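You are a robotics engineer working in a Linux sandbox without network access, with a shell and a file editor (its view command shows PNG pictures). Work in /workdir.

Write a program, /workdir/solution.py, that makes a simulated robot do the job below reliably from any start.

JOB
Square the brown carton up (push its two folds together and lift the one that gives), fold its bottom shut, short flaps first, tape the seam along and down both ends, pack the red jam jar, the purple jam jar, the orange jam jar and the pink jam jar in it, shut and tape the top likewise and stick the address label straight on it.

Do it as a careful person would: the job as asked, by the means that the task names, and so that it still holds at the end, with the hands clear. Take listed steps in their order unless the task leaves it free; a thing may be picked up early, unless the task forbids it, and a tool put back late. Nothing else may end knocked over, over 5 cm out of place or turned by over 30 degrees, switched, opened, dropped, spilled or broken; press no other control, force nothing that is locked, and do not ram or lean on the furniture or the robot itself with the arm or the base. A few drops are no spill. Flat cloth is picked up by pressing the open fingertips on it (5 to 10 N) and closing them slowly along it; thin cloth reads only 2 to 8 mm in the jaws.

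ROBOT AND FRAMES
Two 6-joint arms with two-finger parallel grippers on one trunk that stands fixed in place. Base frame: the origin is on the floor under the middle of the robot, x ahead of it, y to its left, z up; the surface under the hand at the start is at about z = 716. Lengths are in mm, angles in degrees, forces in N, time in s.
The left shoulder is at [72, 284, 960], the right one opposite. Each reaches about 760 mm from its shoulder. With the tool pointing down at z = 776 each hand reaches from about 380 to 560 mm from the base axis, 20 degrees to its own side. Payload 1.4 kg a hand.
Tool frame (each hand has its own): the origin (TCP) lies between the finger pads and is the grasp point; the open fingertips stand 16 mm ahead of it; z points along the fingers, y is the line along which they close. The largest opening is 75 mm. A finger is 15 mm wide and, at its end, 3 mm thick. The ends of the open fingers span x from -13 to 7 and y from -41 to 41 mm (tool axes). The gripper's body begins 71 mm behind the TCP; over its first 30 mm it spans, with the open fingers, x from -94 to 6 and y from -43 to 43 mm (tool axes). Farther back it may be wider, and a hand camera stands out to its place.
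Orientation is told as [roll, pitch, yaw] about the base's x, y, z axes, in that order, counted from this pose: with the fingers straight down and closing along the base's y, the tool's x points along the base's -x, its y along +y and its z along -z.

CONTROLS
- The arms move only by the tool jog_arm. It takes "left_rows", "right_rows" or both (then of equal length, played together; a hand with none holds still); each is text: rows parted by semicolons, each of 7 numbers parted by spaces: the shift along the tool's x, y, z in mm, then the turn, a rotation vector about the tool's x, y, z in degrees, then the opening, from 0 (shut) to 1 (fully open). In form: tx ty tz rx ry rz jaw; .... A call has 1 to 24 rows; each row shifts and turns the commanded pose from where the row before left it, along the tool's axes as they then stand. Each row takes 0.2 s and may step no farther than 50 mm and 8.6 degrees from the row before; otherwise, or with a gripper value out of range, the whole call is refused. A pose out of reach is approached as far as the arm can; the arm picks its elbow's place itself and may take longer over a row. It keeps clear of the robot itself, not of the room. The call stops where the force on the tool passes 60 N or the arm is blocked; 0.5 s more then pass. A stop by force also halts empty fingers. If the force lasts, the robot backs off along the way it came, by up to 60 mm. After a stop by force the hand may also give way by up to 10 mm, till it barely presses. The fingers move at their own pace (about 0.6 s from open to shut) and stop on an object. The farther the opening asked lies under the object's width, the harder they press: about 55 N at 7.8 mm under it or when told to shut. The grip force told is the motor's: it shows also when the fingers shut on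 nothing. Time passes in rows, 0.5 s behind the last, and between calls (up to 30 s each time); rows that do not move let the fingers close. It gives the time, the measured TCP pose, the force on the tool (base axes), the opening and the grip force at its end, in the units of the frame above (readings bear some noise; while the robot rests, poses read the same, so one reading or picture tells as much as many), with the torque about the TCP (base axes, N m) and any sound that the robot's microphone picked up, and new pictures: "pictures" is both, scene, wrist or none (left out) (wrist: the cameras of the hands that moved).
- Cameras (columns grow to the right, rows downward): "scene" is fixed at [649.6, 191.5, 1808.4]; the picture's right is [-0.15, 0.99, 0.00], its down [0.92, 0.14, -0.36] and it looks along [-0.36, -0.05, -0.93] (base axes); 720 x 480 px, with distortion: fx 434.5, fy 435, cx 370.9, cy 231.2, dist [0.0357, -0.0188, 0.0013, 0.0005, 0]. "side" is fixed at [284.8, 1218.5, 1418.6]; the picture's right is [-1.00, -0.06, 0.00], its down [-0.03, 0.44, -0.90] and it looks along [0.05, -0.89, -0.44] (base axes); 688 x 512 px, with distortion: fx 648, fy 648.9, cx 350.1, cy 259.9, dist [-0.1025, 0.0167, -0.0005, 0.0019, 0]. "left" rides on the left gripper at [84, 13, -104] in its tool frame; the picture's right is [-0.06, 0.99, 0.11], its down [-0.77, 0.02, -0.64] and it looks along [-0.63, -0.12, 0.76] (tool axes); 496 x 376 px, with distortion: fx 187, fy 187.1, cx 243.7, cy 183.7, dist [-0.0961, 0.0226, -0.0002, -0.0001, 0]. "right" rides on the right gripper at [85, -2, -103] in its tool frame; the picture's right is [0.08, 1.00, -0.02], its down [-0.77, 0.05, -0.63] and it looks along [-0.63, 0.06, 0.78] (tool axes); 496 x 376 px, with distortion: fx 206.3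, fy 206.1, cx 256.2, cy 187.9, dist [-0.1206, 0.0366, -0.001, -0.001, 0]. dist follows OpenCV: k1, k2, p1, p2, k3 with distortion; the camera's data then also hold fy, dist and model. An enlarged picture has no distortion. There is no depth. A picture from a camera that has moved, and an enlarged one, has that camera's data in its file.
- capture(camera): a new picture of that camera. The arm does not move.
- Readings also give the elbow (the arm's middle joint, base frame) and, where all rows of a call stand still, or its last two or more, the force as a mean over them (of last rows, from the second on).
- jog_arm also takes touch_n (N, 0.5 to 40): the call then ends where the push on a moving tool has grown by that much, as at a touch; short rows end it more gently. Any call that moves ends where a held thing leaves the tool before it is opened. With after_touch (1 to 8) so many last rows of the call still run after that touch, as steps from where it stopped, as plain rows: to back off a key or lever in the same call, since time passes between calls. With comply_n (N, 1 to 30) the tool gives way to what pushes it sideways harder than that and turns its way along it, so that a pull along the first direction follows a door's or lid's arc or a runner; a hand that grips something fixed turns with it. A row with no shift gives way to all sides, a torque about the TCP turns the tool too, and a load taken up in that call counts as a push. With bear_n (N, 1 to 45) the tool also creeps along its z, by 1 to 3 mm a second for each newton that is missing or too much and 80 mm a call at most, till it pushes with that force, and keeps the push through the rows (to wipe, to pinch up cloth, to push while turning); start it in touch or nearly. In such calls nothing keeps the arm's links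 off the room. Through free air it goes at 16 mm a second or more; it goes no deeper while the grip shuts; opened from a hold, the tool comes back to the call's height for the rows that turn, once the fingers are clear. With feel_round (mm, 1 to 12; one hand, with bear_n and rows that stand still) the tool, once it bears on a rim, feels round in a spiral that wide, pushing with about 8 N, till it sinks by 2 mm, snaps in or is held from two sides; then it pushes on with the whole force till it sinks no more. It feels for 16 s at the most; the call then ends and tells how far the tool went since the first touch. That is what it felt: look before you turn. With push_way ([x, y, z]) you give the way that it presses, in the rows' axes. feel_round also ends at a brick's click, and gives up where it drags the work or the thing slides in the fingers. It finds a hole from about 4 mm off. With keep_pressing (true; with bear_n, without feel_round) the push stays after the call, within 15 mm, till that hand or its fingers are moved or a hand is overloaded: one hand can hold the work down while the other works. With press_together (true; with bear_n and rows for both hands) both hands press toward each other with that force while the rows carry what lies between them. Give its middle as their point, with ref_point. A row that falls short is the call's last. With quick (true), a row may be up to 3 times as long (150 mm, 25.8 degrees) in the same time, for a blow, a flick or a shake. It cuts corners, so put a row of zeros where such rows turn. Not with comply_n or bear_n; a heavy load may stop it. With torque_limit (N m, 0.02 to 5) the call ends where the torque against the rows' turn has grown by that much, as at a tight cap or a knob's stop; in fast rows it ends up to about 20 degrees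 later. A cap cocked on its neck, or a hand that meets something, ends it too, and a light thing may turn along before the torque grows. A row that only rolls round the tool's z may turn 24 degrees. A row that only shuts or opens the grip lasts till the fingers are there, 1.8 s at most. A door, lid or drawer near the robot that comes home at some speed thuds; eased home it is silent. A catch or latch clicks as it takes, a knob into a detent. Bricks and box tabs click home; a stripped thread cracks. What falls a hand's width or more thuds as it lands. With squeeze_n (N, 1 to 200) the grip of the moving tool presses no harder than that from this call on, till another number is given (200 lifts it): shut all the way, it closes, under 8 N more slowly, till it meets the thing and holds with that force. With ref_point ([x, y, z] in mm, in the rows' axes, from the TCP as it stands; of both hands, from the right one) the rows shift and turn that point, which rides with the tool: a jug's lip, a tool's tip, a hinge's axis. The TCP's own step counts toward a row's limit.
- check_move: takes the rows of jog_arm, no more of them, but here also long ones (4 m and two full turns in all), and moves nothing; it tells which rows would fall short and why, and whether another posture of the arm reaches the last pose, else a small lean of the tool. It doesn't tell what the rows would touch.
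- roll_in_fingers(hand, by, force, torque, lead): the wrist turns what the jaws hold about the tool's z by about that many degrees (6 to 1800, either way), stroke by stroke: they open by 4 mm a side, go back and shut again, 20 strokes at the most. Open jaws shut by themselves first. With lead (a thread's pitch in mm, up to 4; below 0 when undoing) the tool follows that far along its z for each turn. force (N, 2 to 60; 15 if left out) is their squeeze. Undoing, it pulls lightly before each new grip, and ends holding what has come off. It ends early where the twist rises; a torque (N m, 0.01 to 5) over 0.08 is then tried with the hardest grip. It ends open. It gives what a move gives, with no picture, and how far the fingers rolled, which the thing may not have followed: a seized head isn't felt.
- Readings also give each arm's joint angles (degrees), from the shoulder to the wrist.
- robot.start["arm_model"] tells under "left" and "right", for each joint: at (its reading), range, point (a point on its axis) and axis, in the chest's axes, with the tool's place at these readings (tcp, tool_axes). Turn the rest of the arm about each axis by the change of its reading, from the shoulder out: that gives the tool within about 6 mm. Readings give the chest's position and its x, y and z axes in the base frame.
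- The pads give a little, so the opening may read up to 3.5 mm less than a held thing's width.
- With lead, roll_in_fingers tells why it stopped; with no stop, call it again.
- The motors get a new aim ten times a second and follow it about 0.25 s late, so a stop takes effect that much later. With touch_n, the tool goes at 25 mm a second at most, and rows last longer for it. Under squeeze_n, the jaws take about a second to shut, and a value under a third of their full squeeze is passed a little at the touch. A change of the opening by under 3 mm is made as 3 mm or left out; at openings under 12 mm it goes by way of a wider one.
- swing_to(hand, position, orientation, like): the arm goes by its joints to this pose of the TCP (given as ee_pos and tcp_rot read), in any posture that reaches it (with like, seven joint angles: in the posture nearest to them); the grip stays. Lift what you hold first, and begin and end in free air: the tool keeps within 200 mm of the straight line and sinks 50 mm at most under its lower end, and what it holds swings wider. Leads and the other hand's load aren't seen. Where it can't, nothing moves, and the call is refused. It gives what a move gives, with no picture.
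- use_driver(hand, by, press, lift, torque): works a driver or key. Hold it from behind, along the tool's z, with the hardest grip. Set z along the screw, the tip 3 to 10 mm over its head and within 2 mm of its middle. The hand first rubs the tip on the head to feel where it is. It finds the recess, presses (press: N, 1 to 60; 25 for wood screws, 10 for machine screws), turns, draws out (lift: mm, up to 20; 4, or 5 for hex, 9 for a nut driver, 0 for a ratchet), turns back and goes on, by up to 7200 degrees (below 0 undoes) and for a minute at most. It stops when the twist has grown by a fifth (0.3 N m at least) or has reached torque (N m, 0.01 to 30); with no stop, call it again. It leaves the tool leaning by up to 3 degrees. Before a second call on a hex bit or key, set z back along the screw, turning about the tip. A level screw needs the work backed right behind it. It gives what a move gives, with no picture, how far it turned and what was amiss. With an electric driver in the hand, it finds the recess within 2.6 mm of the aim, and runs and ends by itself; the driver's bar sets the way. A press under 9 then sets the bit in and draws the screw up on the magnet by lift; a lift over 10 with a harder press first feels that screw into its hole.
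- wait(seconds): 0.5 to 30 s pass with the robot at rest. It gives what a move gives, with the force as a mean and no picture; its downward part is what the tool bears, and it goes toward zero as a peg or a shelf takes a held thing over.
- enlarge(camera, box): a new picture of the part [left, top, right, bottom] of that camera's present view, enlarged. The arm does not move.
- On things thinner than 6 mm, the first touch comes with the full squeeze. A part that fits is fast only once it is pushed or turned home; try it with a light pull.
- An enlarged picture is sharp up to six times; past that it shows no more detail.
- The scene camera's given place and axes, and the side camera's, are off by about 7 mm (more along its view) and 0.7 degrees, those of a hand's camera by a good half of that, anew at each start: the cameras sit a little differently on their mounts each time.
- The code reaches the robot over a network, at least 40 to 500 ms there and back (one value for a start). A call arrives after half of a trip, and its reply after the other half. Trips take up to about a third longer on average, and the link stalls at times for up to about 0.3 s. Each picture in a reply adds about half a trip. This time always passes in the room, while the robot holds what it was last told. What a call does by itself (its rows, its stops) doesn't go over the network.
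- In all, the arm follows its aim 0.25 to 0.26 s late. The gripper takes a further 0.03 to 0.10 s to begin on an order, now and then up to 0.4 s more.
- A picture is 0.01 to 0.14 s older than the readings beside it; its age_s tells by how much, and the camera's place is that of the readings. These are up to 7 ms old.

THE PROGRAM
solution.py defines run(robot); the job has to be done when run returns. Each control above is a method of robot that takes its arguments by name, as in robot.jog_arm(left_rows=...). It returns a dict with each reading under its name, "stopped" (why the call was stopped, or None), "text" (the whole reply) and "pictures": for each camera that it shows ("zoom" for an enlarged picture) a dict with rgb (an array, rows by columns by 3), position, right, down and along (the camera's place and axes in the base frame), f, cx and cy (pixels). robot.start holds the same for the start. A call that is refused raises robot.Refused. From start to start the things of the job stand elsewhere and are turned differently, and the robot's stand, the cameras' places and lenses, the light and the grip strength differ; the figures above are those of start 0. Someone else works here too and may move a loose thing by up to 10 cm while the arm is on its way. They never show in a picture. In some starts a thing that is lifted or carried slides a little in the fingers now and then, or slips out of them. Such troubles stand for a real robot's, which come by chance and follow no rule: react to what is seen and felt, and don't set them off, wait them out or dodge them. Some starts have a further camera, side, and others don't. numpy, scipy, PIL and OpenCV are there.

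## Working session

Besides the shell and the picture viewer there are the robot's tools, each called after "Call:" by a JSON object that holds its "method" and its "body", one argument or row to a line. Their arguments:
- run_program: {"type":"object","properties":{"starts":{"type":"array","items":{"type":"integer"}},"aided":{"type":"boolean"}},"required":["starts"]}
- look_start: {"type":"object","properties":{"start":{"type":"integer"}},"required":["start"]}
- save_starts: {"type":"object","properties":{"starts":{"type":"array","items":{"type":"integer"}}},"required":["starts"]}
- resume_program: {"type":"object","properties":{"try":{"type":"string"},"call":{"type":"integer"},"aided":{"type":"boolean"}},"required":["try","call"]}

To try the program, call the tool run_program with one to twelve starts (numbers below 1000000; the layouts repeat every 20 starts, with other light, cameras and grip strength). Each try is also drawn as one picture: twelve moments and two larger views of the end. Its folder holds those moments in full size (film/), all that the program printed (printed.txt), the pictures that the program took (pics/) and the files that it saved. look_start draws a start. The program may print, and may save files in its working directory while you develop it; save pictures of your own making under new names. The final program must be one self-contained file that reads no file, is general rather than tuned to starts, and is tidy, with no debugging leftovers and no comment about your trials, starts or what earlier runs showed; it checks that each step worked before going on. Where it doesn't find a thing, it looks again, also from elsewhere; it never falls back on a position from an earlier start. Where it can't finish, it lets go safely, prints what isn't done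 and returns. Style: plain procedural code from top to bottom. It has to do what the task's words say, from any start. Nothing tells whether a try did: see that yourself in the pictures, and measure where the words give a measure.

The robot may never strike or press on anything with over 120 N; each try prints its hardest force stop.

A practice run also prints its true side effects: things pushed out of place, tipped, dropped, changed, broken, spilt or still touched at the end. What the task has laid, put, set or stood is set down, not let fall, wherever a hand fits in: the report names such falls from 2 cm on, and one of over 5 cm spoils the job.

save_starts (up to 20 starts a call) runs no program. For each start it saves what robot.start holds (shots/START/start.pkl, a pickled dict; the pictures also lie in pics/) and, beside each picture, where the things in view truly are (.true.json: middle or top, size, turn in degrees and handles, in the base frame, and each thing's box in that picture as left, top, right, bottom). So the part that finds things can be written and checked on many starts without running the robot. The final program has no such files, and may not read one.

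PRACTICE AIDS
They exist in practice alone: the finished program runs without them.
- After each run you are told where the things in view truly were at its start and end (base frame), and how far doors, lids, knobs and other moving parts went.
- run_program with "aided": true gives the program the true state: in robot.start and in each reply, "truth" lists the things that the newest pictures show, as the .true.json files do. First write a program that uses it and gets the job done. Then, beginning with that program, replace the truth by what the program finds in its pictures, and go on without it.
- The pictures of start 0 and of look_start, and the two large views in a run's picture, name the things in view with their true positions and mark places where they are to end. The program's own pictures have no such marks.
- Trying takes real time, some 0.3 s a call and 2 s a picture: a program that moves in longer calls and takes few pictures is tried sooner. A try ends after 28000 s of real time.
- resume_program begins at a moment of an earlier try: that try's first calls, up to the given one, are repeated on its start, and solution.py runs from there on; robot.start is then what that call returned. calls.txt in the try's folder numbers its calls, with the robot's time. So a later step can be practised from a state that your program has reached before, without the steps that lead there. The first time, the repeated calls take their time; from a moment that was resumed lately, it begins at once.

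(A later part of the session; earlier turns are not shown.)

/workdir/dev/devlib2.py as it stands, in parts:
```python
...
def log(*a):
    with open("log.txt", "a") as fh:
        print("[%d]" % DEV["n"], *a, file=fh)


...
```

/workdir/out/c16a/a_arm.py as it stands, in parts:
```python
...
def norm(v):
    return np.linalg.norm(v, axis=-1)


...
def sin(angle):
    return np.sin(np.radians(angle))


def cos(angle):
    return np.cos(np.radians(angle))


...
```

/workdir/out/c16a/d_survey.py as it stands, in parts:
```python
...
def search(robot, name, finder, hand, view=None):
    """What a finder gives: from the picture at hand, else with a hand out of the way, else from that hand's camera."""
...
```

```bash
cd /workdir && cat > dev/sq.py <<'EOF'
import re,glob,sys,numpy as np
for f in sorted(sum([glob.glob('runs/%s_start*/log.txt'%r) for r in sys.argv[1:]],[])):
    out=[];last=None
    for l in open(f):
        if '===== 3' in l: break
        m=re.search(r'(@ \w+|see \d) \((-?\d+),(-?\d+),\d+\) y(-?\d+).* sk(\d+)',l)
        if not m: continue
        k=m.group(1);p=np.array([int(m.group(i)) for i in (2,3,4,5)])
        if k in('@ opened','@ over'):
            out.append('%s d%3.0f y%+d sk%d'%(k[2:],np.linalg.norm((p-last)[:2]),p[2]-last[2],p[3]))
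            pend=True
        elif k.startswith('see') and out and pend:
            out[-1]+='>%d'%p[3];pend=False
        last=p
    print(f[5:-8],' | '.join(out))
EOF
python3 dev/sq.py 090 091 092 093; python3 dev/v.py 3 520 093/83:118,127,138; cat src/e_plan.py
```

```text
090_start42 opened d  2 y+0 sk83>29 | over d  5 y+0 sk135>0
090_start43 opened d  5 y+1 sk82>0 | over d  4 y+0 sk135>0
090_start44 opened d  1 y+0 sk82>28 | over d  3 y+0 sk135>0
090_start45 opened d  0 y+0 sk84>28 | over d  5 y+1 sk135>91
090_start51 opened d 15 y-1 sk77>0 | over d  2 y+1 sk135>92
090_start53 opened d  5 y+0 sk82>27 | over d  1 y+1 sk135>92
090_start54 opened d  1 y+0 sk83>0 | over d  1 y-1 sk135>0
090_start55 opened d  0 y+0 sk84>0 | over d  2 y-1 sk135>92
090_start56 opened d  7 y+1 sk79>2 | over d  8 y+1 sk135>85
090_start57 opened d 22 y-1 sk75>0 | over d  7 y+3 sk135>92
090_start59 opened d 11 y+1 sk81>28 | over d 10 y+2 sk135>91
090_start60 opened d 17 y-1 sk76>23 | over d  4 y+3 sk135>1
091_start41 opened d  3 y+0 sk81>2 | over d  4 y+0 sk135>1
091_start46 opened d  1 y+0 sk83>0 | over d  2 y+1 sk135>92
091_start47 opened d  6 y+1 sk80>28 | over d  2 y+0 sk135>92
091_start48 opened d  0 y+0 sk83>0 | over d  3 y+0 sk135>90
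091_start49 opened d 11 y+1 sk80>0 | over d 10 y+2 sk135>91
091_start51 opened d 14 y-1 sk78>0 | over d  1 y+1 sk135>0
091_start52 opened d  5 y+0 sk82>29 | over d  3 y+0 sk135>1
091_start53 
091_start54 opened d  1 y+0 sk83>0 | over d  1 y+0 sk135>0
091_start57 opened d 21 y-1 sk74>24 | over d  7 y+3 sk135>92
091_start58 opened d  0 y+0 sk82>29 | over d  2 y+0 sk135>0
091_start60 opened d 19 y-1 sk76>23 | over d  4 y+2 sk135>1
092_start61 opened d  3 y+1 sk81>0 | over d  4 y+0 sk135>92
092_start63 opened d  1 y+0 sk82>29 | over d  2 y+0 sk135>1
092_start66 opened d 10 y+0 sk81>27 | over d  2 y+1 sk135>92
092_start68 opened d  2 y+0 sk83>0 | over d  3 y+1 sk135>92
092_start70 opened d 11 y+1 sk80>26 | over d  6 y+3 sk135>1
092_start71 opened d  3 y+0 sk82>0 | over d  4 y+0 sk135>0
092_start72 opened d  2 y+0 sk83>28 | over d  3 y+0 sk135>89
092_start73 opened d  1 y+0 sk82>27 | over d  4 y+0 sk135>92
092_start74 opened d  2 y+0 sk83>29 | over d  4 y+1 sk135>92
092_start77 opened d 22 y-1 sk75>0 | over d 10 y+3 sk135>92
092_start78 opened d  5 y+0 sk80>0 | over d  6 y+1 sk135>92
092_start80 opened d  5 y+0 sk82>26 | over d  5 y+0 sk135>1
093_start100 opened d  1 y+0 sk83>28 | over d  4 y+0 sk135>0
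093_start62 opened d  3 y+1 sk82>0 | over d  2 y+1 sk135>0
093_start64 opened d 14 y-1 sk78>26 | over d  6 y+1 sk135>0
093_start65 opened d 19 y+1 sk76>0 | over d 18 y+4 sk135>91
093_start67 opened d  1 y+0 sk82>27 | over d  3 y+0 sk135>92
093_start69 opened d  3 y+0 sk83>29 | over d  3 y+0 sk135>92
093_start75 opened d  9 y+0 sk80>27 | over d  3 y+1 sk135>92
093_start76 opened d  8 y+0 sk79>26 | over d  2 y+2 sk135>90
093_start79 opened d 15 y+1 sk79>26 | over d 10 y+2 sk135>92
093_start81 opened d  1 y+0 sk82>28 | over d  4 y+0 sk135>1
093_start83 opened d 45 y+3 sk64>1 | over d 79 y+1 sk24>66
093_start93 opened d 13 y+0 sk78>27 | over d  3 y+2 sk135>92


# ---------------------------------------------------------------- holds, and places that leave room for them

def hold(hand, point, R, jaw=0.0, push=0 * UP, at=FINGERTIP):
    """What a hand is to do, told in the axes of the thing that it works on."""
    return hand, point, R, jaw, push, at


def shifted(holds, by, back=0.0):
    """Holds moved aside and drawn back along the fingers, without their push."""
    return [hold(hand, point + by - back * R[:, 2], R, jaw, at=at) for hand, point, R, jaw, _, at in holds]


def opposed(left, right, squeeze):
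    """Two holds that also squeeze along the level line between them."""
    line = unit((right[1] - left[1]) * (1, 1, 0)) * squeeze
    return [(*one[:4], one[4] + side * line, one[5]) for one, side in ((left, 1), (right, -1))]


ROOM = (0 * X, np.eye(3))


def moved(frame, holds):
    """Holds on a thing, told in the axes in which its frame is."""
    origin, A = frame
    return [(hand, origin + A @ point, A @ R, jaw, A @ push, at) for hand, point, R, jaw, push, at in holds]


def waypoints(frame, holds):
    ways = {}
    for one in moved(frame, holds):
        ways.setdefault(one[0], []).append(tip(*one))
    return ways


def reach(robot, frame, holds, **options):
    """Swings the hands to a hold each."""
    swing(robot, **{hand: way[0] for hand, way in waypoints(frame, holds).items()}, **options)


def work(robot, frame, *stages, step=12.0, **options):
    """Moves the hands through their holds, stage by stage."""
    move(robot, **waypoints(frame, sum(stages, [])), step=step, **options)


def lag_of(frame, one):
    """How far a hand has yet to go to a hold."""
    return one[1] - (fingertip(one[0], one[5]) - frame[0]) @ frame[1]


def home_in(robot, frame, holds, touch=0 * X, step=8.0, **options):
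    """Moves a hand through holds and on, till it has made up its lag behind the last one.
    Gives the frame, moved to where the hand met the thing in the direction of a touch."""
    hand, point, R, jaw, push, at = holds[-1]
    work(robot, frame, holds, step=step, **options)
    lead = 0 * X
    for _ in range(4):
        lag = lag_of(frame, holds[-1])
        met = touch * (lag @ touch)
        log("   lag", fm(lag))  #DEV
        if norm(lag) > 45:
            break
        if norm(lag - met) < 6:
            return frame[0] - frame[1] @ met, frame[1]
        lead = lead + 0.8 * (lag - met)
        work(robot, frame, [hold(hand, point + lead, R, jaw, push, at)], step=step)
    if norm(lag - met) > 15:
        raise Trouble("the hand is held back")
    return frame[0] - frame[1] @ met, frame[1]


def approach(robot, frame, holds, locate):
    """Brings the hands near a thing and looks again from there, till it has stayed where it was. Gives its frame."""
    for _ in range(4):
        reach(robot, frame, holds)
        before, frame = frame, locate(robot)
        if norm(frame[0] - before[0]) < 10 and norm(rotvec(before[1].T @ frame[1])) < 6:
            reach(robot, frame, holds)
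            return frame
    raise Trouble("the thing does not stay in its place")


def take_up(frame, holds, spheres, weight=0.0, middle=FINGERTIP):
    """Notes what a hand has taken with a hold: its balls and middle in the tool's axes, and where it can be put back."""
    hand = holds[0][0]
    S["load"][hand], S["taken"][hand] = (spheres, weight * UP, middle), moved(frame, holds)


def let_loose(hand):
    S["load"][hand] = EMPTY
    S["taken"].pop(hand, None)


def sweep(first, last, step=8):
    return np.linspace(first, last, 2 + int(abs(last - first) / step))


def grid(*ranges):
    return np.stack(np.meshgrid(*ranges, indexing="ij"), axis=-1).reshape(-1, len(ranges)).astype(float)


def placed(places, local):
    """Balls given in a thing's own axes, for each x, y and yaw of it on the table."""
    return carried(places * (1, 1, 0) + UP * S["table"], about(2, places[..., 2]), local)


def best_place(places, bulk, stages, but=(), cost=0.0, leeway=15):
    """The place of a thing that leaves most room round its bulk and for the hands at the stages of a step, and that room.
    Degrees to a joint's limit count like millimetres. Hands that may lean have some leeway at the beam."""
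    A, spheres = about(2, places[:, 2]), placed(places, bulk)

    def postures(hand, point, R, jaw, push, at):
        q = joints(hand, places * (1, 1, 0) + UP * S["table"] + A @ (point - R @ at), A @ R)
        return hand, q, q + give(hand, q, push * UP, at), jaw

    stages = [[postures(*one) for one in stage] for stage in stages]
    least = np.vstack([room(spheres, None, but)[1:], (on_map(S["on table"], spheres) + 6 * bulk[:, 2]).min(axis=1),
                       *[slack(q).min(axis=1) + 20 for stage in stages for _, _, q, _ in stage]]).min(axis=0).clip(None, 30)
    checked = np.zeros(len(places), bool)
    while not checked[best := (least - cost).argmax()]:
        some = np.argsort(np.where(checked, np.inf, cost - least))[:60]
        checked[some] = True
        for stage in stages:
            arms, asked = [balls(hand, q[some], jaw) for hand, q, _, jaw in stage], [(hand, q[some], jaw) for hand, _, q, jaw in stage]
            gaps = [room(arm, None, but)[2:] for arm in arms] + [box_gap(balls(*one), *beam(one[0])) + leeway for one in asked]
            gaps += [balls_gap(*arms) + 14, arms_gap(asked)] if len(arms) == 2 else []
            least[some] = np.vstack([least[some], *gaps]).min(axis=0)
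    return places[best], least[best]


def ease(holds, but=("carton",)):
    """The least room that holds, told in the room's axes, leave the hands."""
    arms = [(hand, joints(hand, point - R @ at, R), jaw) for hand, point, R, jaw, _, at in holds]
    return min(min(slack(q).min() + 20, room(balls(hand, q, jaw), hand, but)[1:].min() + 10) for hand, q, jaw in arms)


def easiest(options, stages_of, enough=25):
    """The first option whose stages leave the hands enough room, or else most."""
    return max(options, key=lambda option: min(ease(sum(stages_of(option), [])), enough))
```

View /workdir/out/a.png

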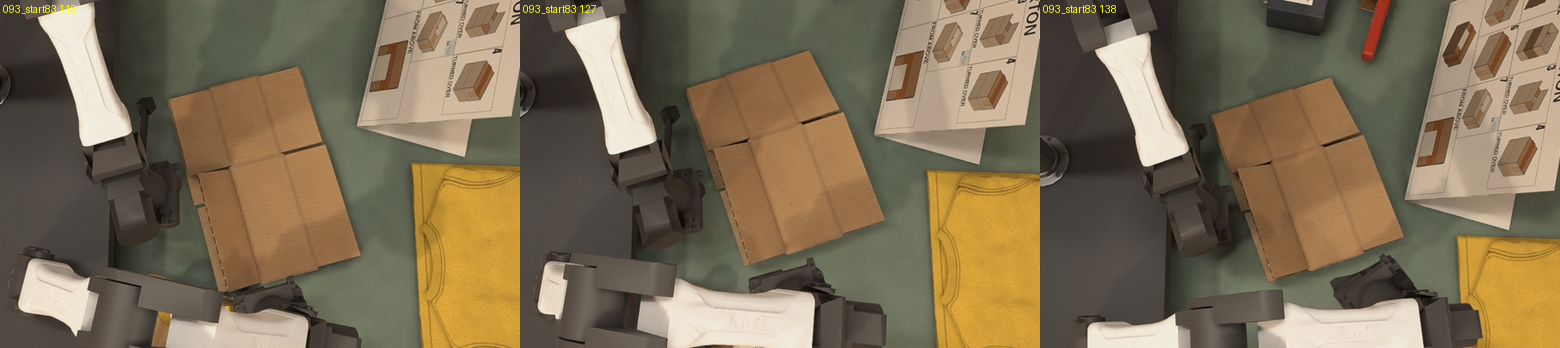

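```bash
cd /workdir && cat dev/rs; grep -n "def peek" -A22 dev/devlib2.py | head -60
```

```text
#!/bin/bash
# usage: rs "RUN/START@CALL ..." "statements"
cd /workdir
python3 - "$@" <<'P'
import sys
ms,st=sys.argv[1:3]
M=[]
for m in ms.split():
    r,c=m.replace("/","_start").split("@")
    clock=[float(l.split()[1]) for l in open(f"runs/{r}/calls.txt") if l.split()[0]==c][0]
    M.append((clock,r,int(c)))
body="\n".join("        "+l for l in st.split("\n"))
open('/tmp/drv.py','w').write(f'''

def run(robot):
    robot = begin(robot, min({M!r}, key=lambda m: abs(m[0] - robot.start["clock"]))[1:])
    try:
{body}
    except Trouble as t:
        log("TROUBLE", t, where(t))
    print("calls", DEV["n"], "real", round(time.time() - DEV["t0"]))
''')
print(M)
P
./mk dev/d2.py /tmp/drv.py
182:def peek(robot, tag, cams=("scene",)):
183-    if not DEV.get("peek", True) or "truth" not in robot.start:
184-        return log("@", tag, hands())
185-    DEV["truths"] = [look(robot, c, *((carton_slabs(S["carton"])[0].mean(axis=0), 300) if c == "scene" else ()))["truth"] for c in cams]
186-    t = best_true(S["carton"])
187-    log("@", tag, "" if t is None else brief(t), hands())
188-
189-
190-def leaned(hand, n):
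191-    DEV["lean" + hand] = max(DEV.get("lean" + hand, 0), n)
192-
193-
194:def peek_gun(robot, tag, frame=None):
195-    o = []
196-    if DEV.get("peek", True) and "truth" in robot.start:
197-        DEV["truths"] = [look(robot, "left" if frame is None else "scene")["truth"]]
198-        t = truth("red tape gun")
199-        if t: o = ["gun", fm(t["centre"]), "y%.0f t%.0f" % (t["yaw"], t["tilt"])]
200-        c = best_true(S["carton"]) if t and frame is not None else None
201-        if c is not None:
202-            C, m = about(2, c[YAW]), carton_slabs(np.nan_to_num(c))[0][:4].mean(axis=0)
203-            o = ["gun", fm((t["centre"] - m) @ C - 3 * Y), "y%.0f t%.0f" % (wrap(t["yaw"] - c[YAW], 180), t["tilt"]), "carton", fm((m - frame[0]) @ frame[1]), "y%.0f" % (c[YAW] - S["carton"][YAW])]
204-        if t and len(S["load"]["left"][0]):
205-            p, R = pose("left"); o += ["in hand", fm(S["in hand"][1].T @ (R.T @ (t["centre"] - p) - S["in hand"][0]))]
206-    if frame is not None:
207-        at = S["in hand"][0] + S["in hand"][1] @ (ROLLER + vec(0, -2.5, 2))
208-        o += ["roller", fm((fingertip("left", at) - frame[0]) @ frame[1]), "F", fm(felt("left", at) @ frame[1]), "R", fm((fingertip("right") - frame[0]) @ frame[1])]
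209-    log("@", tag, *o, "g%.1f" % opening("left"), S["heard"][-4:])
210-
211-
212-def tell_lid(view, value, lid):
213-    T = [(norm(vec(*t["centre"][:2]) - lid[:2]), k, t) for k, t in enumerate(t for t in view["truth"] if t["name"] == "jam jar")]
214-    e = min(T, key=lambda x: x[0]) if T else None
215-    log("lid " if view["camera"] == "scene" else "LID", "%.2f" % value, fm(lid, 1), *(("#%d" % e[1], "ERR", fm(vec(*lid[:3]) - (*e[2]["centre"][:2], e[2]["foot_top_z"][1]))) if e else ()))
216-
--
218:def peek_jars(robot, tag, frame=None):
219-    o = []
220-    if DEV.get("peek", True) and "truth" in robot.start:
221-        look(robot, "right")
222-        p, R = pose("right")
223-        for k, t in enumerate(t for t in DEV["truth"] if t["name"] == "jam jar"):
224-            if norm(t["centre"] - p) < 50: o += ["in hand #%d" % k, fm((t["centre"] - p) @ R)]
225-            if frame and norm(t["centre"] - frame[0]) < 110: o += [fm((t["centre"] - frame[0]) @ frame[1]) + "t%.0f z%.0f" % (t["tilt"], t["foot_top_z"][0] - S["table"])]
226-    log("@", tag, *o, "g%.1f" % opening("right"), "F", fm(felt("right")))
227-
228-
229:def peek_label(robot, tag, frame=None):
230-    o = []
231-    if DEV.get("peek", True) and "truth" in robot.start:
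232-        look(robot, "scene", fingertip("left") if frame is None else frame[0], 160)
233-        if not truth("address label"): look(robot, "left")
234-        t = truth("address label")
235-        if t: o = [fm(t["centre"] if frame is None else (t["centre"] - frame[0]) @ frame[1]), "y%.0f t%.0f" % (wrap(t["yaw"] + 90 - (S["label"][2] if frame is None else S["carton"][YAW]), 180), t["tilt"]), t["foot_top_z"]]
236-    log("@", tag, *o, hands())
237-
238-
239-def where(e):
240-    import traceback
241-    return " ".join("%s:%d" % (f.name, f.lineno) for f in traceback.extract_tb(e.__traceback__)[1:])
```

```bash
cd /workdir && dev/rs "093/83@129" 'skew = S["carton"][SKEW]
beside = shifted(wall_pusher(skew, 0), 35 * X)
hover = shifted(layer_holder(30, 0), 0, 50) + shifted(beside, 30 * UP)
frame = lying(carton_place(), 0)
reach(robot, frame, hover)
work(robot, frame, hover, layer_holder(30, 0) + beside, layer_holder(30, 22) + wall_pusher(skew, 0))
for angle in sweep(skew, 100):
    work(robot, frame, wall_pusher(angle, 4))
    peek(robot, "a%.0f" % angle)
    log("   ", *[fm((fingertip(h) - frame[0]) @ frame[1]) + fm(felt(h) @ frame[1]) for h in HANDS])
    look(robot, "left")'
```

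```text
[(267.6, '093_start83', 129)]
```

Call:
{"method": "resume_program", "body": {
  "try": "093_start83",
  "call": 129,
  "aided": true
}}

```text
start 83: the program ran to its end; ended at 292 s after 35 calls; force stops 0; side effects: jam carton back bottom is still touched; picture: runs/094_start83/film.png
truly, at the start (base frame, mm): jam jar middle [354.0, -365.0, 765.0], turned 19.0 degrees; brown carton inside top [303.0, 29.0, 805.0], turned -114.0 degrees; jam jar middle [258.0, -346.0, 765.0], turned 100.0 degrees; jam jar middle [233.0, -450.0, 765.0], turned -85.0 degrees; jam jar middle [310.0, -451.0, 765.0], turned -69.0 degrees; address label middle [369.0, 367.0, 802.0], turned -103.0 degrees; brown carton left bottom flap middle [276.0, 69.0, 735.0], turned to 0.0 degrees (shut 90.0, open 0.0); brown carton front bottom flap middle [263.0, 47.0, 728.0], turned to 0.0 degrees (shut 90.0, open 0.0); brown carton left wall middle [352.0, 36.0, 735.0], turned to 2.0 degrees (shut 90.0, open 0.0); brown carton back bottom flap middle [203.0, -90.0, 737.0], turned to 0.0 degrees (shut 90.0, open 0.0); brown carton back top flap middle [361.0, -159.0, 737.0], turned to 0.0 degrees (shut 90.0, open 0.0); brown carton right wall middle [272.0, -148.0, 731.0], turned to 2.0 degrees (shut 90.0, open 0.0); brown carton back wall middle [282.0, -125.0, 737.0], turned to 178.0 degrees (shut 90.0, open 0.0); jar tray middle [278.0, -410.0, 733.0], turned -106.0 degrees; brown carton left top flap middle [427.0, 3.0, 735.0], turned to 0.0 degrees (shut 90.0, open 0.0); brown carton right bottom flap middle [196.0, -115.0, 731.0], turned to -0.0 degrees (shut 90.0, open 0.0)
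truly, at the end (base frame, mm): brown carton middle [373.0, 49.0, 729.0], turned -71.0 degrees; jam jar middle [343.0, -389.0, 757.0], turned 9.0 degrees; brown carton inside top [334.0, 36.0, 806.0], turned -71.0 degrees; jam jar middle [258.0, -346.0, 765.0], turned 101.0 degrees; jam jar middle [233.0, -450.0, 765.0], turned -85.0 degrees; jam jar middle [310.0, -451.0, 765.0], turned -69.0 degrees; address label middle [369.0, 367.0, 802.0], turned -103.0 degrees; brown carton back bottom flap middle [341.0, -105.0, 816.0], turned to -31.5 degrees (shut 90.0, open 0.0); brown carton back wall middle [417.0, -80.0, 795.0], turned to 155.5 degrees (shut 90.0, open 0.0); brown carton front bottom flap middle [291.0, 22.0, 731.0], turned to 0.9 degrees (shut 90.0, open 0.0); brown carton right bottom flap middle [349.0, -137.0, 762.0], turned to 0.7 degrees (shut 90.0, open 0.0); brown carton right wall middle [427.0, -111.0, 760.0], turned to 24.5 degrees (shut 90.0, open 0.0); brown carton left bottom flap middle [285.0, 54.0, 764.0], turned to 0.5 degrees (shut 90.0, open 0.0); brown carton back top flap middle [499.0, -52.0, 794.0], turned to -0.7 degrees (shut 90.0, open 0.0); brown carton right top flap middle [505.0, -84.0, 759.0], turned to 0.8 degrees (shut 90.0, open 0.0); brown carton left wall middle [363.0, 80.0, 764.0], turned to 24.5 degrees (shut 90.0, open 0.0)
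truly, parts that move: brown carton left bottom flap turns from 90 (shut) to 0 (open) degrees: 0 at the start, 0 to 6.2 on the way, 0.5 at the end; brown carton front bottom flap turns from 90 (shut) to 0 (open) degrees: 0 at the start, -4.2 to 2.3 on the way, 0.9 at the end; brown carton left wall turns from 90 (shut) to 0 (open) degrees: 2 at the start, 2 to 63.6 on the way, 24.5 at the end; brown carton back bottom flap turns from 90 (shut) to 0 (open) degrees: 0 at the start, -79.8 to 0.1 on the way, -31.5 at the end; brown carton back top flap turns from 90 (shut) to 0 (open) degrees: 0 at the start, -0.8 to 0.5 on the way, -0.7 at the end; brown carton right wall turns from 90 (shut) to 0 (open) degrees: 2 at the start, 2 to 63.6 on the way, 24.5 at the end; brown carton back wall turns from 90 (shut) to 0 (open) degrees: 178 at the start, 116.4 to 178 on the way, 155.5 at the end; brown carton left top flap turns from 90 (shut) to 0 (open) degrees: 0 at the start, -0.8 to 0.4 on the way, -0.8 at the end
calls 164 real 299
```

```bash
cd /workdir && cut -c1-200 runs/094_start83/log.txt; ls runs/094_start83/pics | head -30
```

```text
[129]    ~lean l 18
[130]    ~lean l 39
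[133] @ a22 (385,-11,730) y-73 t-2 r-0 sk20 (-4,1,-31,4)(nan,1,-1,nan) L(274,-68,2) F(2,-2,-31) g0 R(442,-245,45) F(-2,7,-1) g0
[133]     (22,-122,2)(2,1,-31) (241,-15,45)(-7,0,-1)
[136] @ a30 (386,-10,730) y-72 t-2 r0 sk21 (-4,1,-31,5)(nan,1,-1,nan) L(275,-68,2) F(2,-2,-31) g0 R(444,-242,49) F(-2,7,3) g0
[136]     (22,-122,2)(2,1,-31) (240,-13,49)(-7,-0,3)
[139] @ a37 (386,-7,730) y-72 t-2 r-0 sk29 (-4,1,-31,6)(nan,1,-1,nan) L(275,-68,2) F(2,-2,-31) g0 R(446,-231,68) F(-3,7,3) g0
[139]     (22,-122,2)(2,1,-31) (229,-7,68)(-7,-1,3)
[142] @ a45 (387,-5,730) y-71 t0 r-0 sk38 (-1,1,-31,3)(nan,1,-1,nan) L(276,-68,2) F(2,-2,-31) g0 R(443,-217,88) F(-3,7,1) g0
[142]     (22,-121,2)(2,1,-31) (215,-6,88)(-8,-1,1)
[145] @ a53 (381,21,733) y-71 t-1 r-2 sk37 (1,1,-31,1)(1,1,-1,nan) L(277,-67,1) F(1,-2,-30) g0 R(451,-209,91) F(-5,7,4) g0
[145]     (22,-119,1)(2,1,-30) (210,3,91)(-8,-2,4)
[148] @ a61 (373,50,729) y-71 t-1 r-0 sk24 (1,1,-32,0)(nan,1,-1,nan) L(275,-68,-1) F(1,-2,-29) g0 R(408,-152,124) F(0,-0,1) g0
[148]     (22,-121,-1)(2,1,-29) (143,-20,124)(1,0,1)
[151] @ a69 (373,50,729) y-71 t-1 r-0 sk24 (1,1,-32,0)(nan,1,-1,nan) L(275,-68,-1) F(1,-2,-29) g0 R(404,-138,131) F(0,-0,1) g0
[151]     (22,-121,-1)(2,1,-29) (128,-20,131)(0,0,1)
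[154] @ a77 (373,50,729) y-71 t-1 r-0 sk24 (1,1,-32,0)(nan,1,-1,nan) L(275,-68,-1) F(1,-2,-29) g0 R(400,-121,137) F(0,0,0) g0
[154]     (22,-121,-1)(2,1,-29) (110,-18,137)(-0,0,0)
[157] @ a84 (373,50,729) y-71 t-1 r-0 sk24 (1,1,-32,0)(nan,1,-1,nan) L(275,-68,-1) F(1,-2,-29) g0 R(395,-105,137) F(0,-0,0) g0
[157]     (22,-121,-1)(2,1,-29) (94,-18,137)(0,0,0)
[160] @ a92 (373,50,729) y-71 t-1 r-0 sk24 (1,1,-32,0)(nan,1,-1,nan) L(275,-68,-1) F(1,-2,-29) g0 R(390,-90,135) F(0,-0,0) g0
[160]     (22,-121,-1)(2,1,-29) (78,-19,135)(0,0,0)
[163] @ a100 (373,50,729) y-71 t-1 r-0 sk24 (1,1,-32,0)(nan,1,-1,nan) L(275,-68,-1) F(1,-2,-29) g0 R(386,-74,132) F(0,-0,-0) g0
[163]     (22,-121,-1)(2,1,-29) (62,-18,132)(0,0,-0)
159_zoom.json
159_zoom.png
163_zoom.json
163_zoom.png
164_left.json
164_left.png
166_zoom.json
166_zoom.png
167_left.json
167_left.png
169_zoom.json
169_zoom.png
170_left.json
170_left.png
172_zoom.json
172_zoom.png
173_left.json
173_left.png
175_zoom.json
175_zoom.png
176_left.json
176_left.png
179_zoom.json
179_zoom.png
180_left.json
180_left.png
182_zoom.json
182_zoom.png
183_left.json
183_left.png
```

```bash
cd /workdir && sed -n '/===== 2/,/@ pinned/p' runs/093_start83/log.txt | cut -c1-140; ls runs/093_start83/film
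```

```text
[80] ===== 2 square the carton up 185
[81] see 1 (340,14,729) y-113 t0 r0 sk2 (0,0,4,-0)(0,0,-0,0) (0.83) sd0.6 
[81] flat goal (450,-60,-70) 20
[83] see 1 (340,14,729) y-113 t0 r0 sk2 (0,0,5,-0)(0,0,-0,0) (0.85) sd0.7 ERR (-2,1,1) y0 t-0 r-0 sk0 (0,nan,5,-0)(0,nan,-0,0)
[87] see 1 (359,-6,729) y-110 t0 r0 sk2 (0,0,1,1)(0,0,0,0) (0.00,0.91) sd0.9 ERR (0,1,1) y-0 t0 r-0 sk0 (0,nan,1,1)(0,nan,-0,-0)
[89]    renew l 17 (-0.2,0.1,-0.4) (-0.2,-0.0,-0.0)
[90] see 1 (357,-5,729) y-109 t0 r0 sk2 (0,0,5,1)(0,0,0,0) (0.80,0.80) sd0.9 ERR (-1,1,1) y0 t0 r-0 sk0 (0,nan,5,1)(0,nan,-0,-0)
[94] see 1 (364,-23,729) y-98 t0 r0 sk2 (0,0,5,1)(0,0,1,0) (0.00,0.97) sd0.9 ERR (-0,0,1) y-0 t0 r-0 sk0 (0,nan,5,1)(0,nan,0,-0)
[96] see 1 (363,-23,729) y-97 t0 r0 sk2 (0,0,5,1)(0,0,1,0) (1.00) sd1.0 ERR (-1,1,1) y0 t0 r-0 sk0 (0,nan,5,1)(0,nan,0,-0)
[99] see 1 (371,-44,729) y-84 t0 r0 sk2 (0,0,5,2)(0,0,2,0) (0.03,0.99) sd0.8 ERR (0,1,1) y-0 t0 r-0 sk0 (0,nan,5,2)(0,nan,1,-0)
[101] see 1 (371,-44,729) y-84 t0 r0 sk2 (0,0,5,2)(0,0,2,0) (0.92) sd1.0 ERR (0,1,1) y-0 t0 r-0 sk0 (0,nan,5,2)(0,nan,1,-0)
[104] see 1 (388,-53,729) y-77 t0 r0 sk2 (0,0,4,3)(0,0,3,0) (0.21,0.97) sd0.8 ERR (0,1,1) y-0 t0 r-0 sk0 (0,nan,3,3)(0,nan,2,-0)
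[106] see 1 (388,-53,729) y-77 t0 r0 sk2 (0,0,4,3)(0,0,3,0) (0.99) sd0.7 ERR (0,1,1) y-0 t0 r-0 sk0 (0,nan,4,3)(0,nan,3,-0)
[108]    renew r 16 (-0.5,-1.8,-0.6) (0.0,-0.1,0.1)
[112] @ lifted (388,-56,729) y-76 t-1 r0 sk2 (0,-0,-80,0)(1,nan,-1,-1) L(428,-120,11) F(1,-2,-21) g0 R(397,-215,104) F(2,2,4) g75
[115] see 1 (389,-54,729) y-76 t0 r0 sk2 (0,0,-34,3)(0,0,4,0) (1.00) sd0.7 ERR (1,1,1) y-0 t0 r0 sk0 (0,0,6,3)(-1,nan,4,1)
[116]    ~lean l 12
[118] see 1 (388,-55,729) y-76 t0 r0 sk2 (0,0,-39,2)(0,0,3,0) (1.00) sd0.7 ERR (0,1,1) y0 t0 r0 sk0 (0,0,1,2)(-1,nan,4,1)
[118]    ~lean l 12
[120]    renew l 16 (-0.1,-1.2,1.5) (0.0,0.0,0.0)
[120]    ~lean l 18
[122] @ pinned (388,-56,729) y-76 t-0 r-0 sk2 (-0,-0,-40,0)(1,nan,-1,-1) L(291,-157,3) F(1,0,-23) g0 R(360,-331,14) F(-1,3,-12) g0
00_0s.png
01_19s.png
02_37s.png
03_63s.png
04_84s.png
05_107s.png
06_130s.png
07_174s.png
08_239s.png
09_323s.png
10_383s.png
11_476s.png
```

View /workdir/runs/094_start83/film.png

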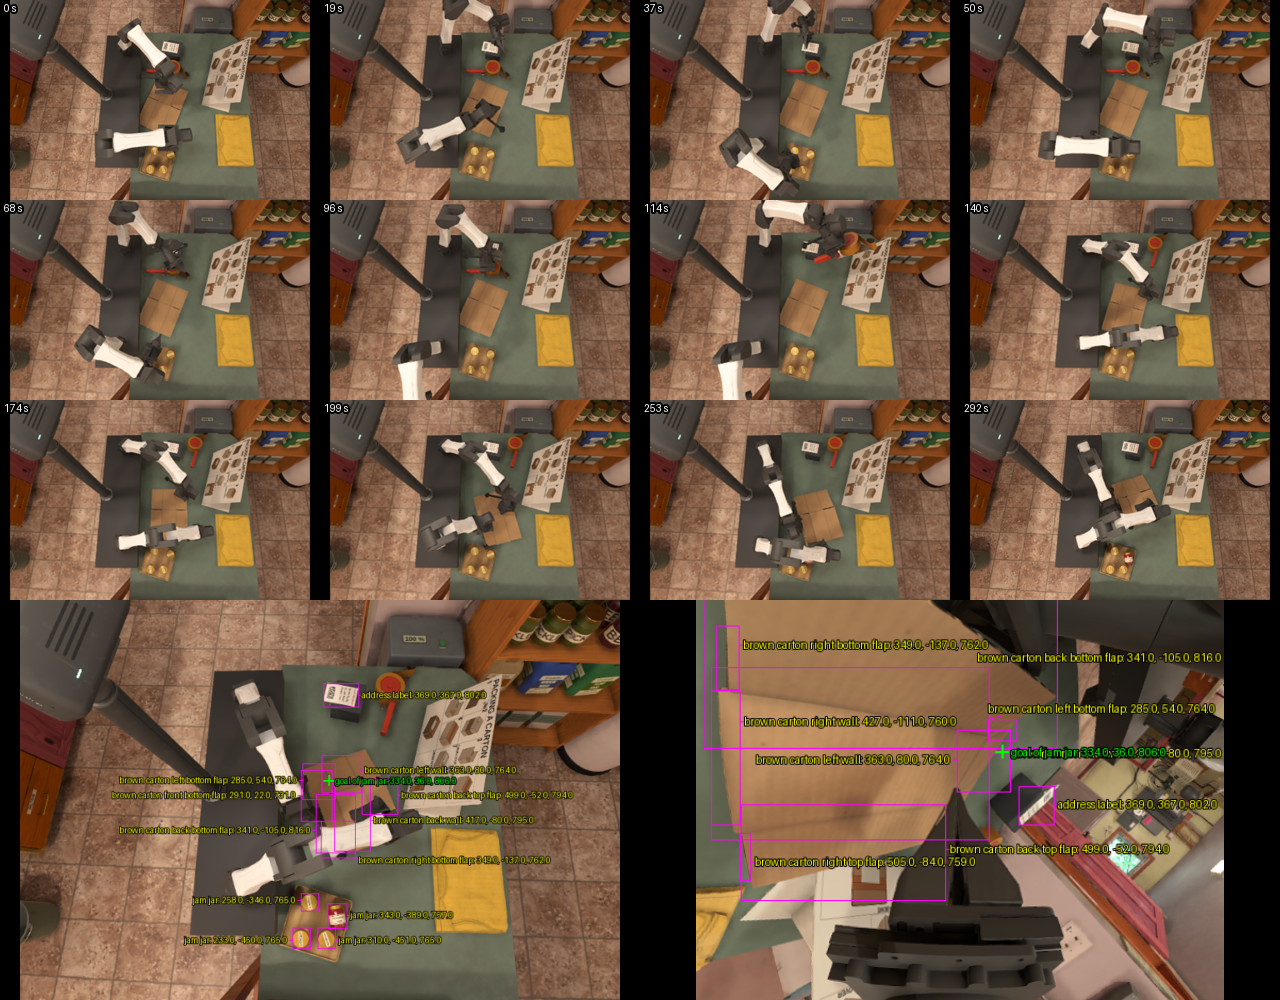

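```bash
cd /workdir && cat > dev/dg.py <<'EOF'
import re,glob,sys,numpy as np
def pts(p):
    c,s=np.cos(np.radians(p[2])),np.sin(np.radians(p[2]))
    return np.array([[p[0]+c*x-s*25,p[1]+s*x+c*25] for x in(-70,215)])
for f in sorted(sum([glob.glob('runs/%s_start*/log.txt'%r) for r in sys.argv[1:]],[]),key=lambda f:int(re.search(r'start(\d+)',f).group(1))%20):
    out=[];goal=None;last=None
    for l in open(f):
        if '@ lifted' in l or '===== 3' in l: break
        m=re.search(r'flat goal \((-?\d+),(-?\d+),(-?\d+)',l)
        if m: goal=np.array([int(x) for x in m.groups()]);continue
        m=re.search(r'see \d \((-?\d+),(-?\d+),\d+\) y(-?\d+)',l)
        if m and goal is not None:
            p=np.array([int(x) for x in m.groups()])
            d=np.linalg.norm(pts(p)-pts(goal),axis=1)
            if last is None or np.abs(d-last).max()>5: out.append('%.0f/%.0f'%tuple(d))
            last=d
    print(f[5:-8].replace('_start','/'),' '.join(out),end=' ;  ')
EOF
python3 dev/dg.py 090 091 092 093
```

```text
090/60 119/305 9/3 ;  091/60 118/304 10/6 ;  092/80 121/307 14/4 3/7 ;  093/100 120/306 22/16 ;  091/41 68/108 6/6 ;  092/61 66/107 6/4 ;  093/81 68/107 8/8 ;  090/42 57/137 2/2 ;  093/62 56/137 3/3 ;  090/43 74/264 16/2 6/2 ;  092/63 90/284 3/8 7/2 ;  093/83 80/275 57/241 58/189 63/129 53/86 ;  090/44 154/203 15/11 ;  093/64 156/205 10/0 ;  090/45 47/84 14/5 4/7 5/1 ;  093/65 46/83 6/2 ;  091/46 117/130 17/10 ;  092/66 114/127 11/4 ;  091/47 76/191 15/5 ;  093/67 76/193 17/22 ;  091/48 29/33 ;  092/68 25/28 ;  091/49 113/74 12/5 ;  093/69 111/73 7/7 ;  092/70 74/162 13/3 ;  090/51 96/190 11/2 ;  091/51 96/190 11/1 ;  092/71 94/193 5/10 ;  091/52 47/97 5/5 ;  092/72 48/99 4/9 ;  090/53 64/204 9/1 ;  091/53  ;  092/73 84/223 11/6 ;  093/93 70/208 20/5 ;  090/54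 56/56 60/43 36/20 20/9 ;  091/54 56/56 59/41 59/33 46/20 11/7 ;  092/74 47/67 8/2 ;  090/55 29/55 29/33 ;  093/75 40/41 10/4 ;  090/56 66/119 12/2 ;  093/76 61/118 13/3 ;  090/57 58/137 12/5 ;  091/57 68/127 10/4 ;  092/77 69/127 10/3 ;  091/58 82/167 23/9 ;  092/78 83/167 18/8 9/4 ;  090/59 89/89 12/6 ;  093/79 89/93 11/2 ;  
```

```bash
cd /workdir && grep -n "===== 2" runs/091_start54/log.txt runs/090_start55/log.txt && cat dev/d2.py | head -20; dev/rs "093/83@80" 'def fingers(place, down=0.0, onward=vec(0, 0, 0), up=0.0):
    points, ahead = placed(np.array([place, place + onward / 10]), np.array([(-70, 25, 8, 0), (215, 25, 8, 0)]))[..., :3]
    lengths = norm(ahead - points)[:, None] + 0.2
    pushes = down * (0.4 + lengths / lengths.max()) * (0.45 * (ahead - points) / lengths - UP)
    return [tip(hand, point + UP * up, outward(hand, point), 0.0, push) for hand, point, push in zip(HANDS, points, pushes)]
see_lying(robot)
goal, most = squaring_place()
swing(robot, *fingers(carton_place(), up=60))
see_lying(robot)
start = carton_place()
stages = [fingers(start, up=30), fingers(start), fingers(start, 8)]
stages += [fingers(place, 13, goal - start) for place in np.linspace(start, goal, 6)]
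for st in stages:
    move(robot, *st, step=10)
    peek(robot, "drag")
move(robot, *map(list, zip(fingers(goal, 4), fingers(goal), fingers(goal, up=60))), step=10)'
```

```text
runs/091_start54/log.txt:73:[78] ===== 2 square the carton up 188
runs/090_start55/log.txt:71:[77] ===== 2 square the carton up 201


def part2(robot):
    S["spot"], m = work_spot()
    log("spot", fm(S["spot"]), round(m))
    stand_up(robot)
    set_right(robot)


def part3(robot):
    S["things"]["zone"] = [(*lying(S["spot"] - (0, 0, 6), 100), vec(125, 100, 100))]
    S["park"], m = gun_park()
    S["things"].pop("zone")
    take_gun(robot, False)
    lay_gun(robot, False, S["park"])


def part4(robot):
    fold_short_flaps(robot)
    fold_long_flaps(robot)
[(124.7, '093_start83', 80)]
```

Call:
{"method": "resume_program", "body": {
  "try": "093_start83",
  "call": 80,
  "aided": true
}}

```text
start 83: the program ran to its end; ended at 152 s after 22 calls; force stops 0; side effects: none; picture: runs/095_start83/film.png
truly, at the start (base frame, mm): jam jar middle [354.0, -365.0, 765.0], turned 19.0 degrees; brown carton inside top [303.0, 29.0, 805.0], turned -114.0 degrees; jam jar middle [258.0, -346.0, 765.0], turned 100.0 degrees; jam jar middle [233.0, -450.0, 765.0], turned -85.0 degrees; jam jar middle [310.0, -451.0, 765.0], turned -69.0 degrees; address label middle [369.0, 367.0, 802.0], turned -103.0 degrees; brown carton left bottom flap middle [276.0, 69.0, 735.0], turned to 0.0 degrees (shut 90.0, open 0.0); brown carton front bottom flap middle [263.0, 47.0, 728.0], turned to 0.0 degrees (shut 90.0, open 0.0); brown carton left wall middle [352.0, 36.0, 735.0], turned to 2.0 degrees (shut 90.0, open 0.0); brown carton back bottom flap middle [203.0, -90.0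, 737.0], turned to 0.0 degrees (shut 90.0, open 0.0); brown carton back top flap middle [361.0, -159.0, 737.0], turned to 0.0 degrees (shut 90.0, open 0.0); brown carton right wall middle [272.0, -148.0, 731.0], turned to 2.0 degrees (shut 90.0, open 0.0); brown carton back wall middle [282.0, -125.0, 737.0], turned to 178.0 degrees (shut 90.0, open 0.0); jar tray middle [278.0, -410.0, 733.0], turned -106.0 degrees; brown carton left top flap middle [427.0, 3.0, 735.0], turned to 0.0 degrees (shut 90.0, open 0.0); brown carton right bottom flap middle [196.0, -115.0, 731.0], turned to -0.0 degrees (shut 90.0, open 0.0)
truly, at the end (base frame, mm): jam jar middle [354.0, -365.0, 765.0], turned 19.0 degrees; brown carton inside top [306.0, 23.0, 805.0], turned -112.0 degrees; jam jar middle [258.0, -346.0, 765.0], turned 100.0 degrees; jam jar middle [233.0, -450.0, 765.0], turned -85.0 degrees; jam jar middle [310.0, -451.0, 765.0], turned -69.0 degrees; address label middle [369.0, 367.0, 802.0], turned -103.0 degrees; brown carton left top flap middle [430.0, -1.0, 734.0], turned to 0.4 degrees (shut 90.0, open 0.0); brown carton front top flap middle [424.0, -26.0, 728.0], turned to -0.0 degrees (shut 90.0, open 0.0); brown carton left wall middle [354.0, 31.0, 735.0], turned to 2.0 degrees (shut 90.0, open 0.0); brown carton left bottom flap middle [278.0, 62.0, 735.0], turned to 0.0 degrees (shut 90.0, open 0.0); brown carton front bottom flap middle [265.0, 40.0, 728.0], turned to 0.0 degrees (shut 90.0, open 0.0); brown carton back top flap middle [367.0, -164.0, 737.0], turned to 0.5 degrees (shut 90.0, open 0.0); brown carton back wall middle [287.0, -131.0, 737.0], turned to 178.0 degrees (shut 90.0, open 0.0); yellow t-shirt middle [789.0, -279.0, 732.0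], its own corners (two of the hem, then the upper outer ends) [[671.0, -108.0, 728.0], [659.0, -441.0, 728.0], [765.0, -347.0, 732.0], [775.0, -210.0, 732.0]], the middle of its top edge [689.0, -275.0, 732.0], 52% lying open; brown carton back bottom flap middle [208.0, -98.0, 737.0], turned to 0.0 degrees (shut 90.0, open 0.0); softener valve parts board middle [473.0, 88.0, 537.0], turned -92.0 degrees
truly, parts that move: brown carton left bottom flap turns from 90 (shut) to 0 (open) degrees: 0 at the start, 0 to 0 on the way, 0 at the end; brown carton front bottom flap turns from 90 (shut) to 0 (open) degrees: 0 at the start, 0 to 0 on the way, 0 at the end; brown carton left wall turns from 90 (shut) to 0 (open) degrees: 2 at the start, 2 to 2 on the way, 2 at the end; brown carton back bottom flap turns from 90 (shut) to 0 (open) degrees: 0 at the start, 0 to 0 on the way, 0 at the end; brown carton back top flap turns from 90 (shut) to 0 (open) degrees: 0 at the start, 0 to 0.5 on the way, 0.5 at the end; brown carton right wall turns from 90 (shut) to 0 (open) degrees: 2 at the start, 2 to 2 on the way, 2 at the end; brown carton back wall turns from 90 (shut) to 0 (open) degrees: 178 at the start, 178 to 178 on the way, 178 at the end; brown carton left top flap turns from 90 (shut) to 0 (open) degrees: 0 at the start, 0 to 0.4 on the way, 0.4 at the end
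calls 102 real 174
```

```bash
cd /workdir && cut -c1-200 runs/095_start83/log.txt | sed 's/ sk2 .*) L(/ L(/'
```

```text
[81] see 1 (340,14,729) y-113 t0 r0 sk2 (0,0,4,0)(0,0,-0,0) (0.84) sd0.7 
[83] see 1 (340,14,729) y-113 t0 r0 sk2 (0,0,5,-0)(0,0,-0,0) (0.85) sd0.7 ERR (-2,1,1) y0 t0 r-0 sk0 (0,0,5,-0)(0,nan,-0,0)
[85] @ drag (342,13,729) y-114 t-0 r0 L(391,68,41) F(0,0,-1) g0 R(277,-195,38) F(-0,0,0) g0
[87] @ drag (342,13,731) y-113 t0 r2 L(391,69,14) F(0,-0,-3) g0 R(280,-194,11) F(-0,0,-3) g0
[89] @ drag (342,13,729) y-114 t0 r0 L(391,69,9) F(-0,0,-12) g0 R(281,-193,12) F(-0,0,-16) g0
[91] @ drag (342,12,731) y-114 t0 r2 L(392,69,15) F(3,-2,-11) g0 R(283,-196,9) F(7,-3,-20) g0
[93] @ drag (339,12,730) y-112 t-0 r1 L(392,68,13) F(4,-3,-11) g0 R(320,-212,10) F(9,-4,-20) g0
[95] @ drag (338,11,730) y-111 t0 r1 L(395,64,12) F(5,-3,-12) g0 R(367,-227,10) F(9,-3,-19) g0
[97] @ drag (340,10,729) y-111 t0 r0 L(407,53,9) F(4,-4,-11) g0 R(416,-237,1) F(9,-3,-15) g0
[99] @ drag (340,9,729) y-111 t0 r0 L(407,52,9) F(5,-5,-13) g0 R(434,-242,1) F(11,-2,-17) g0
[101] @ drag (340,9,728) y-111 t-0 r-0 L(408,51,9) F(6,-7,-15) g0 R(452,-244,0) F(13,-1,-21) g0
```

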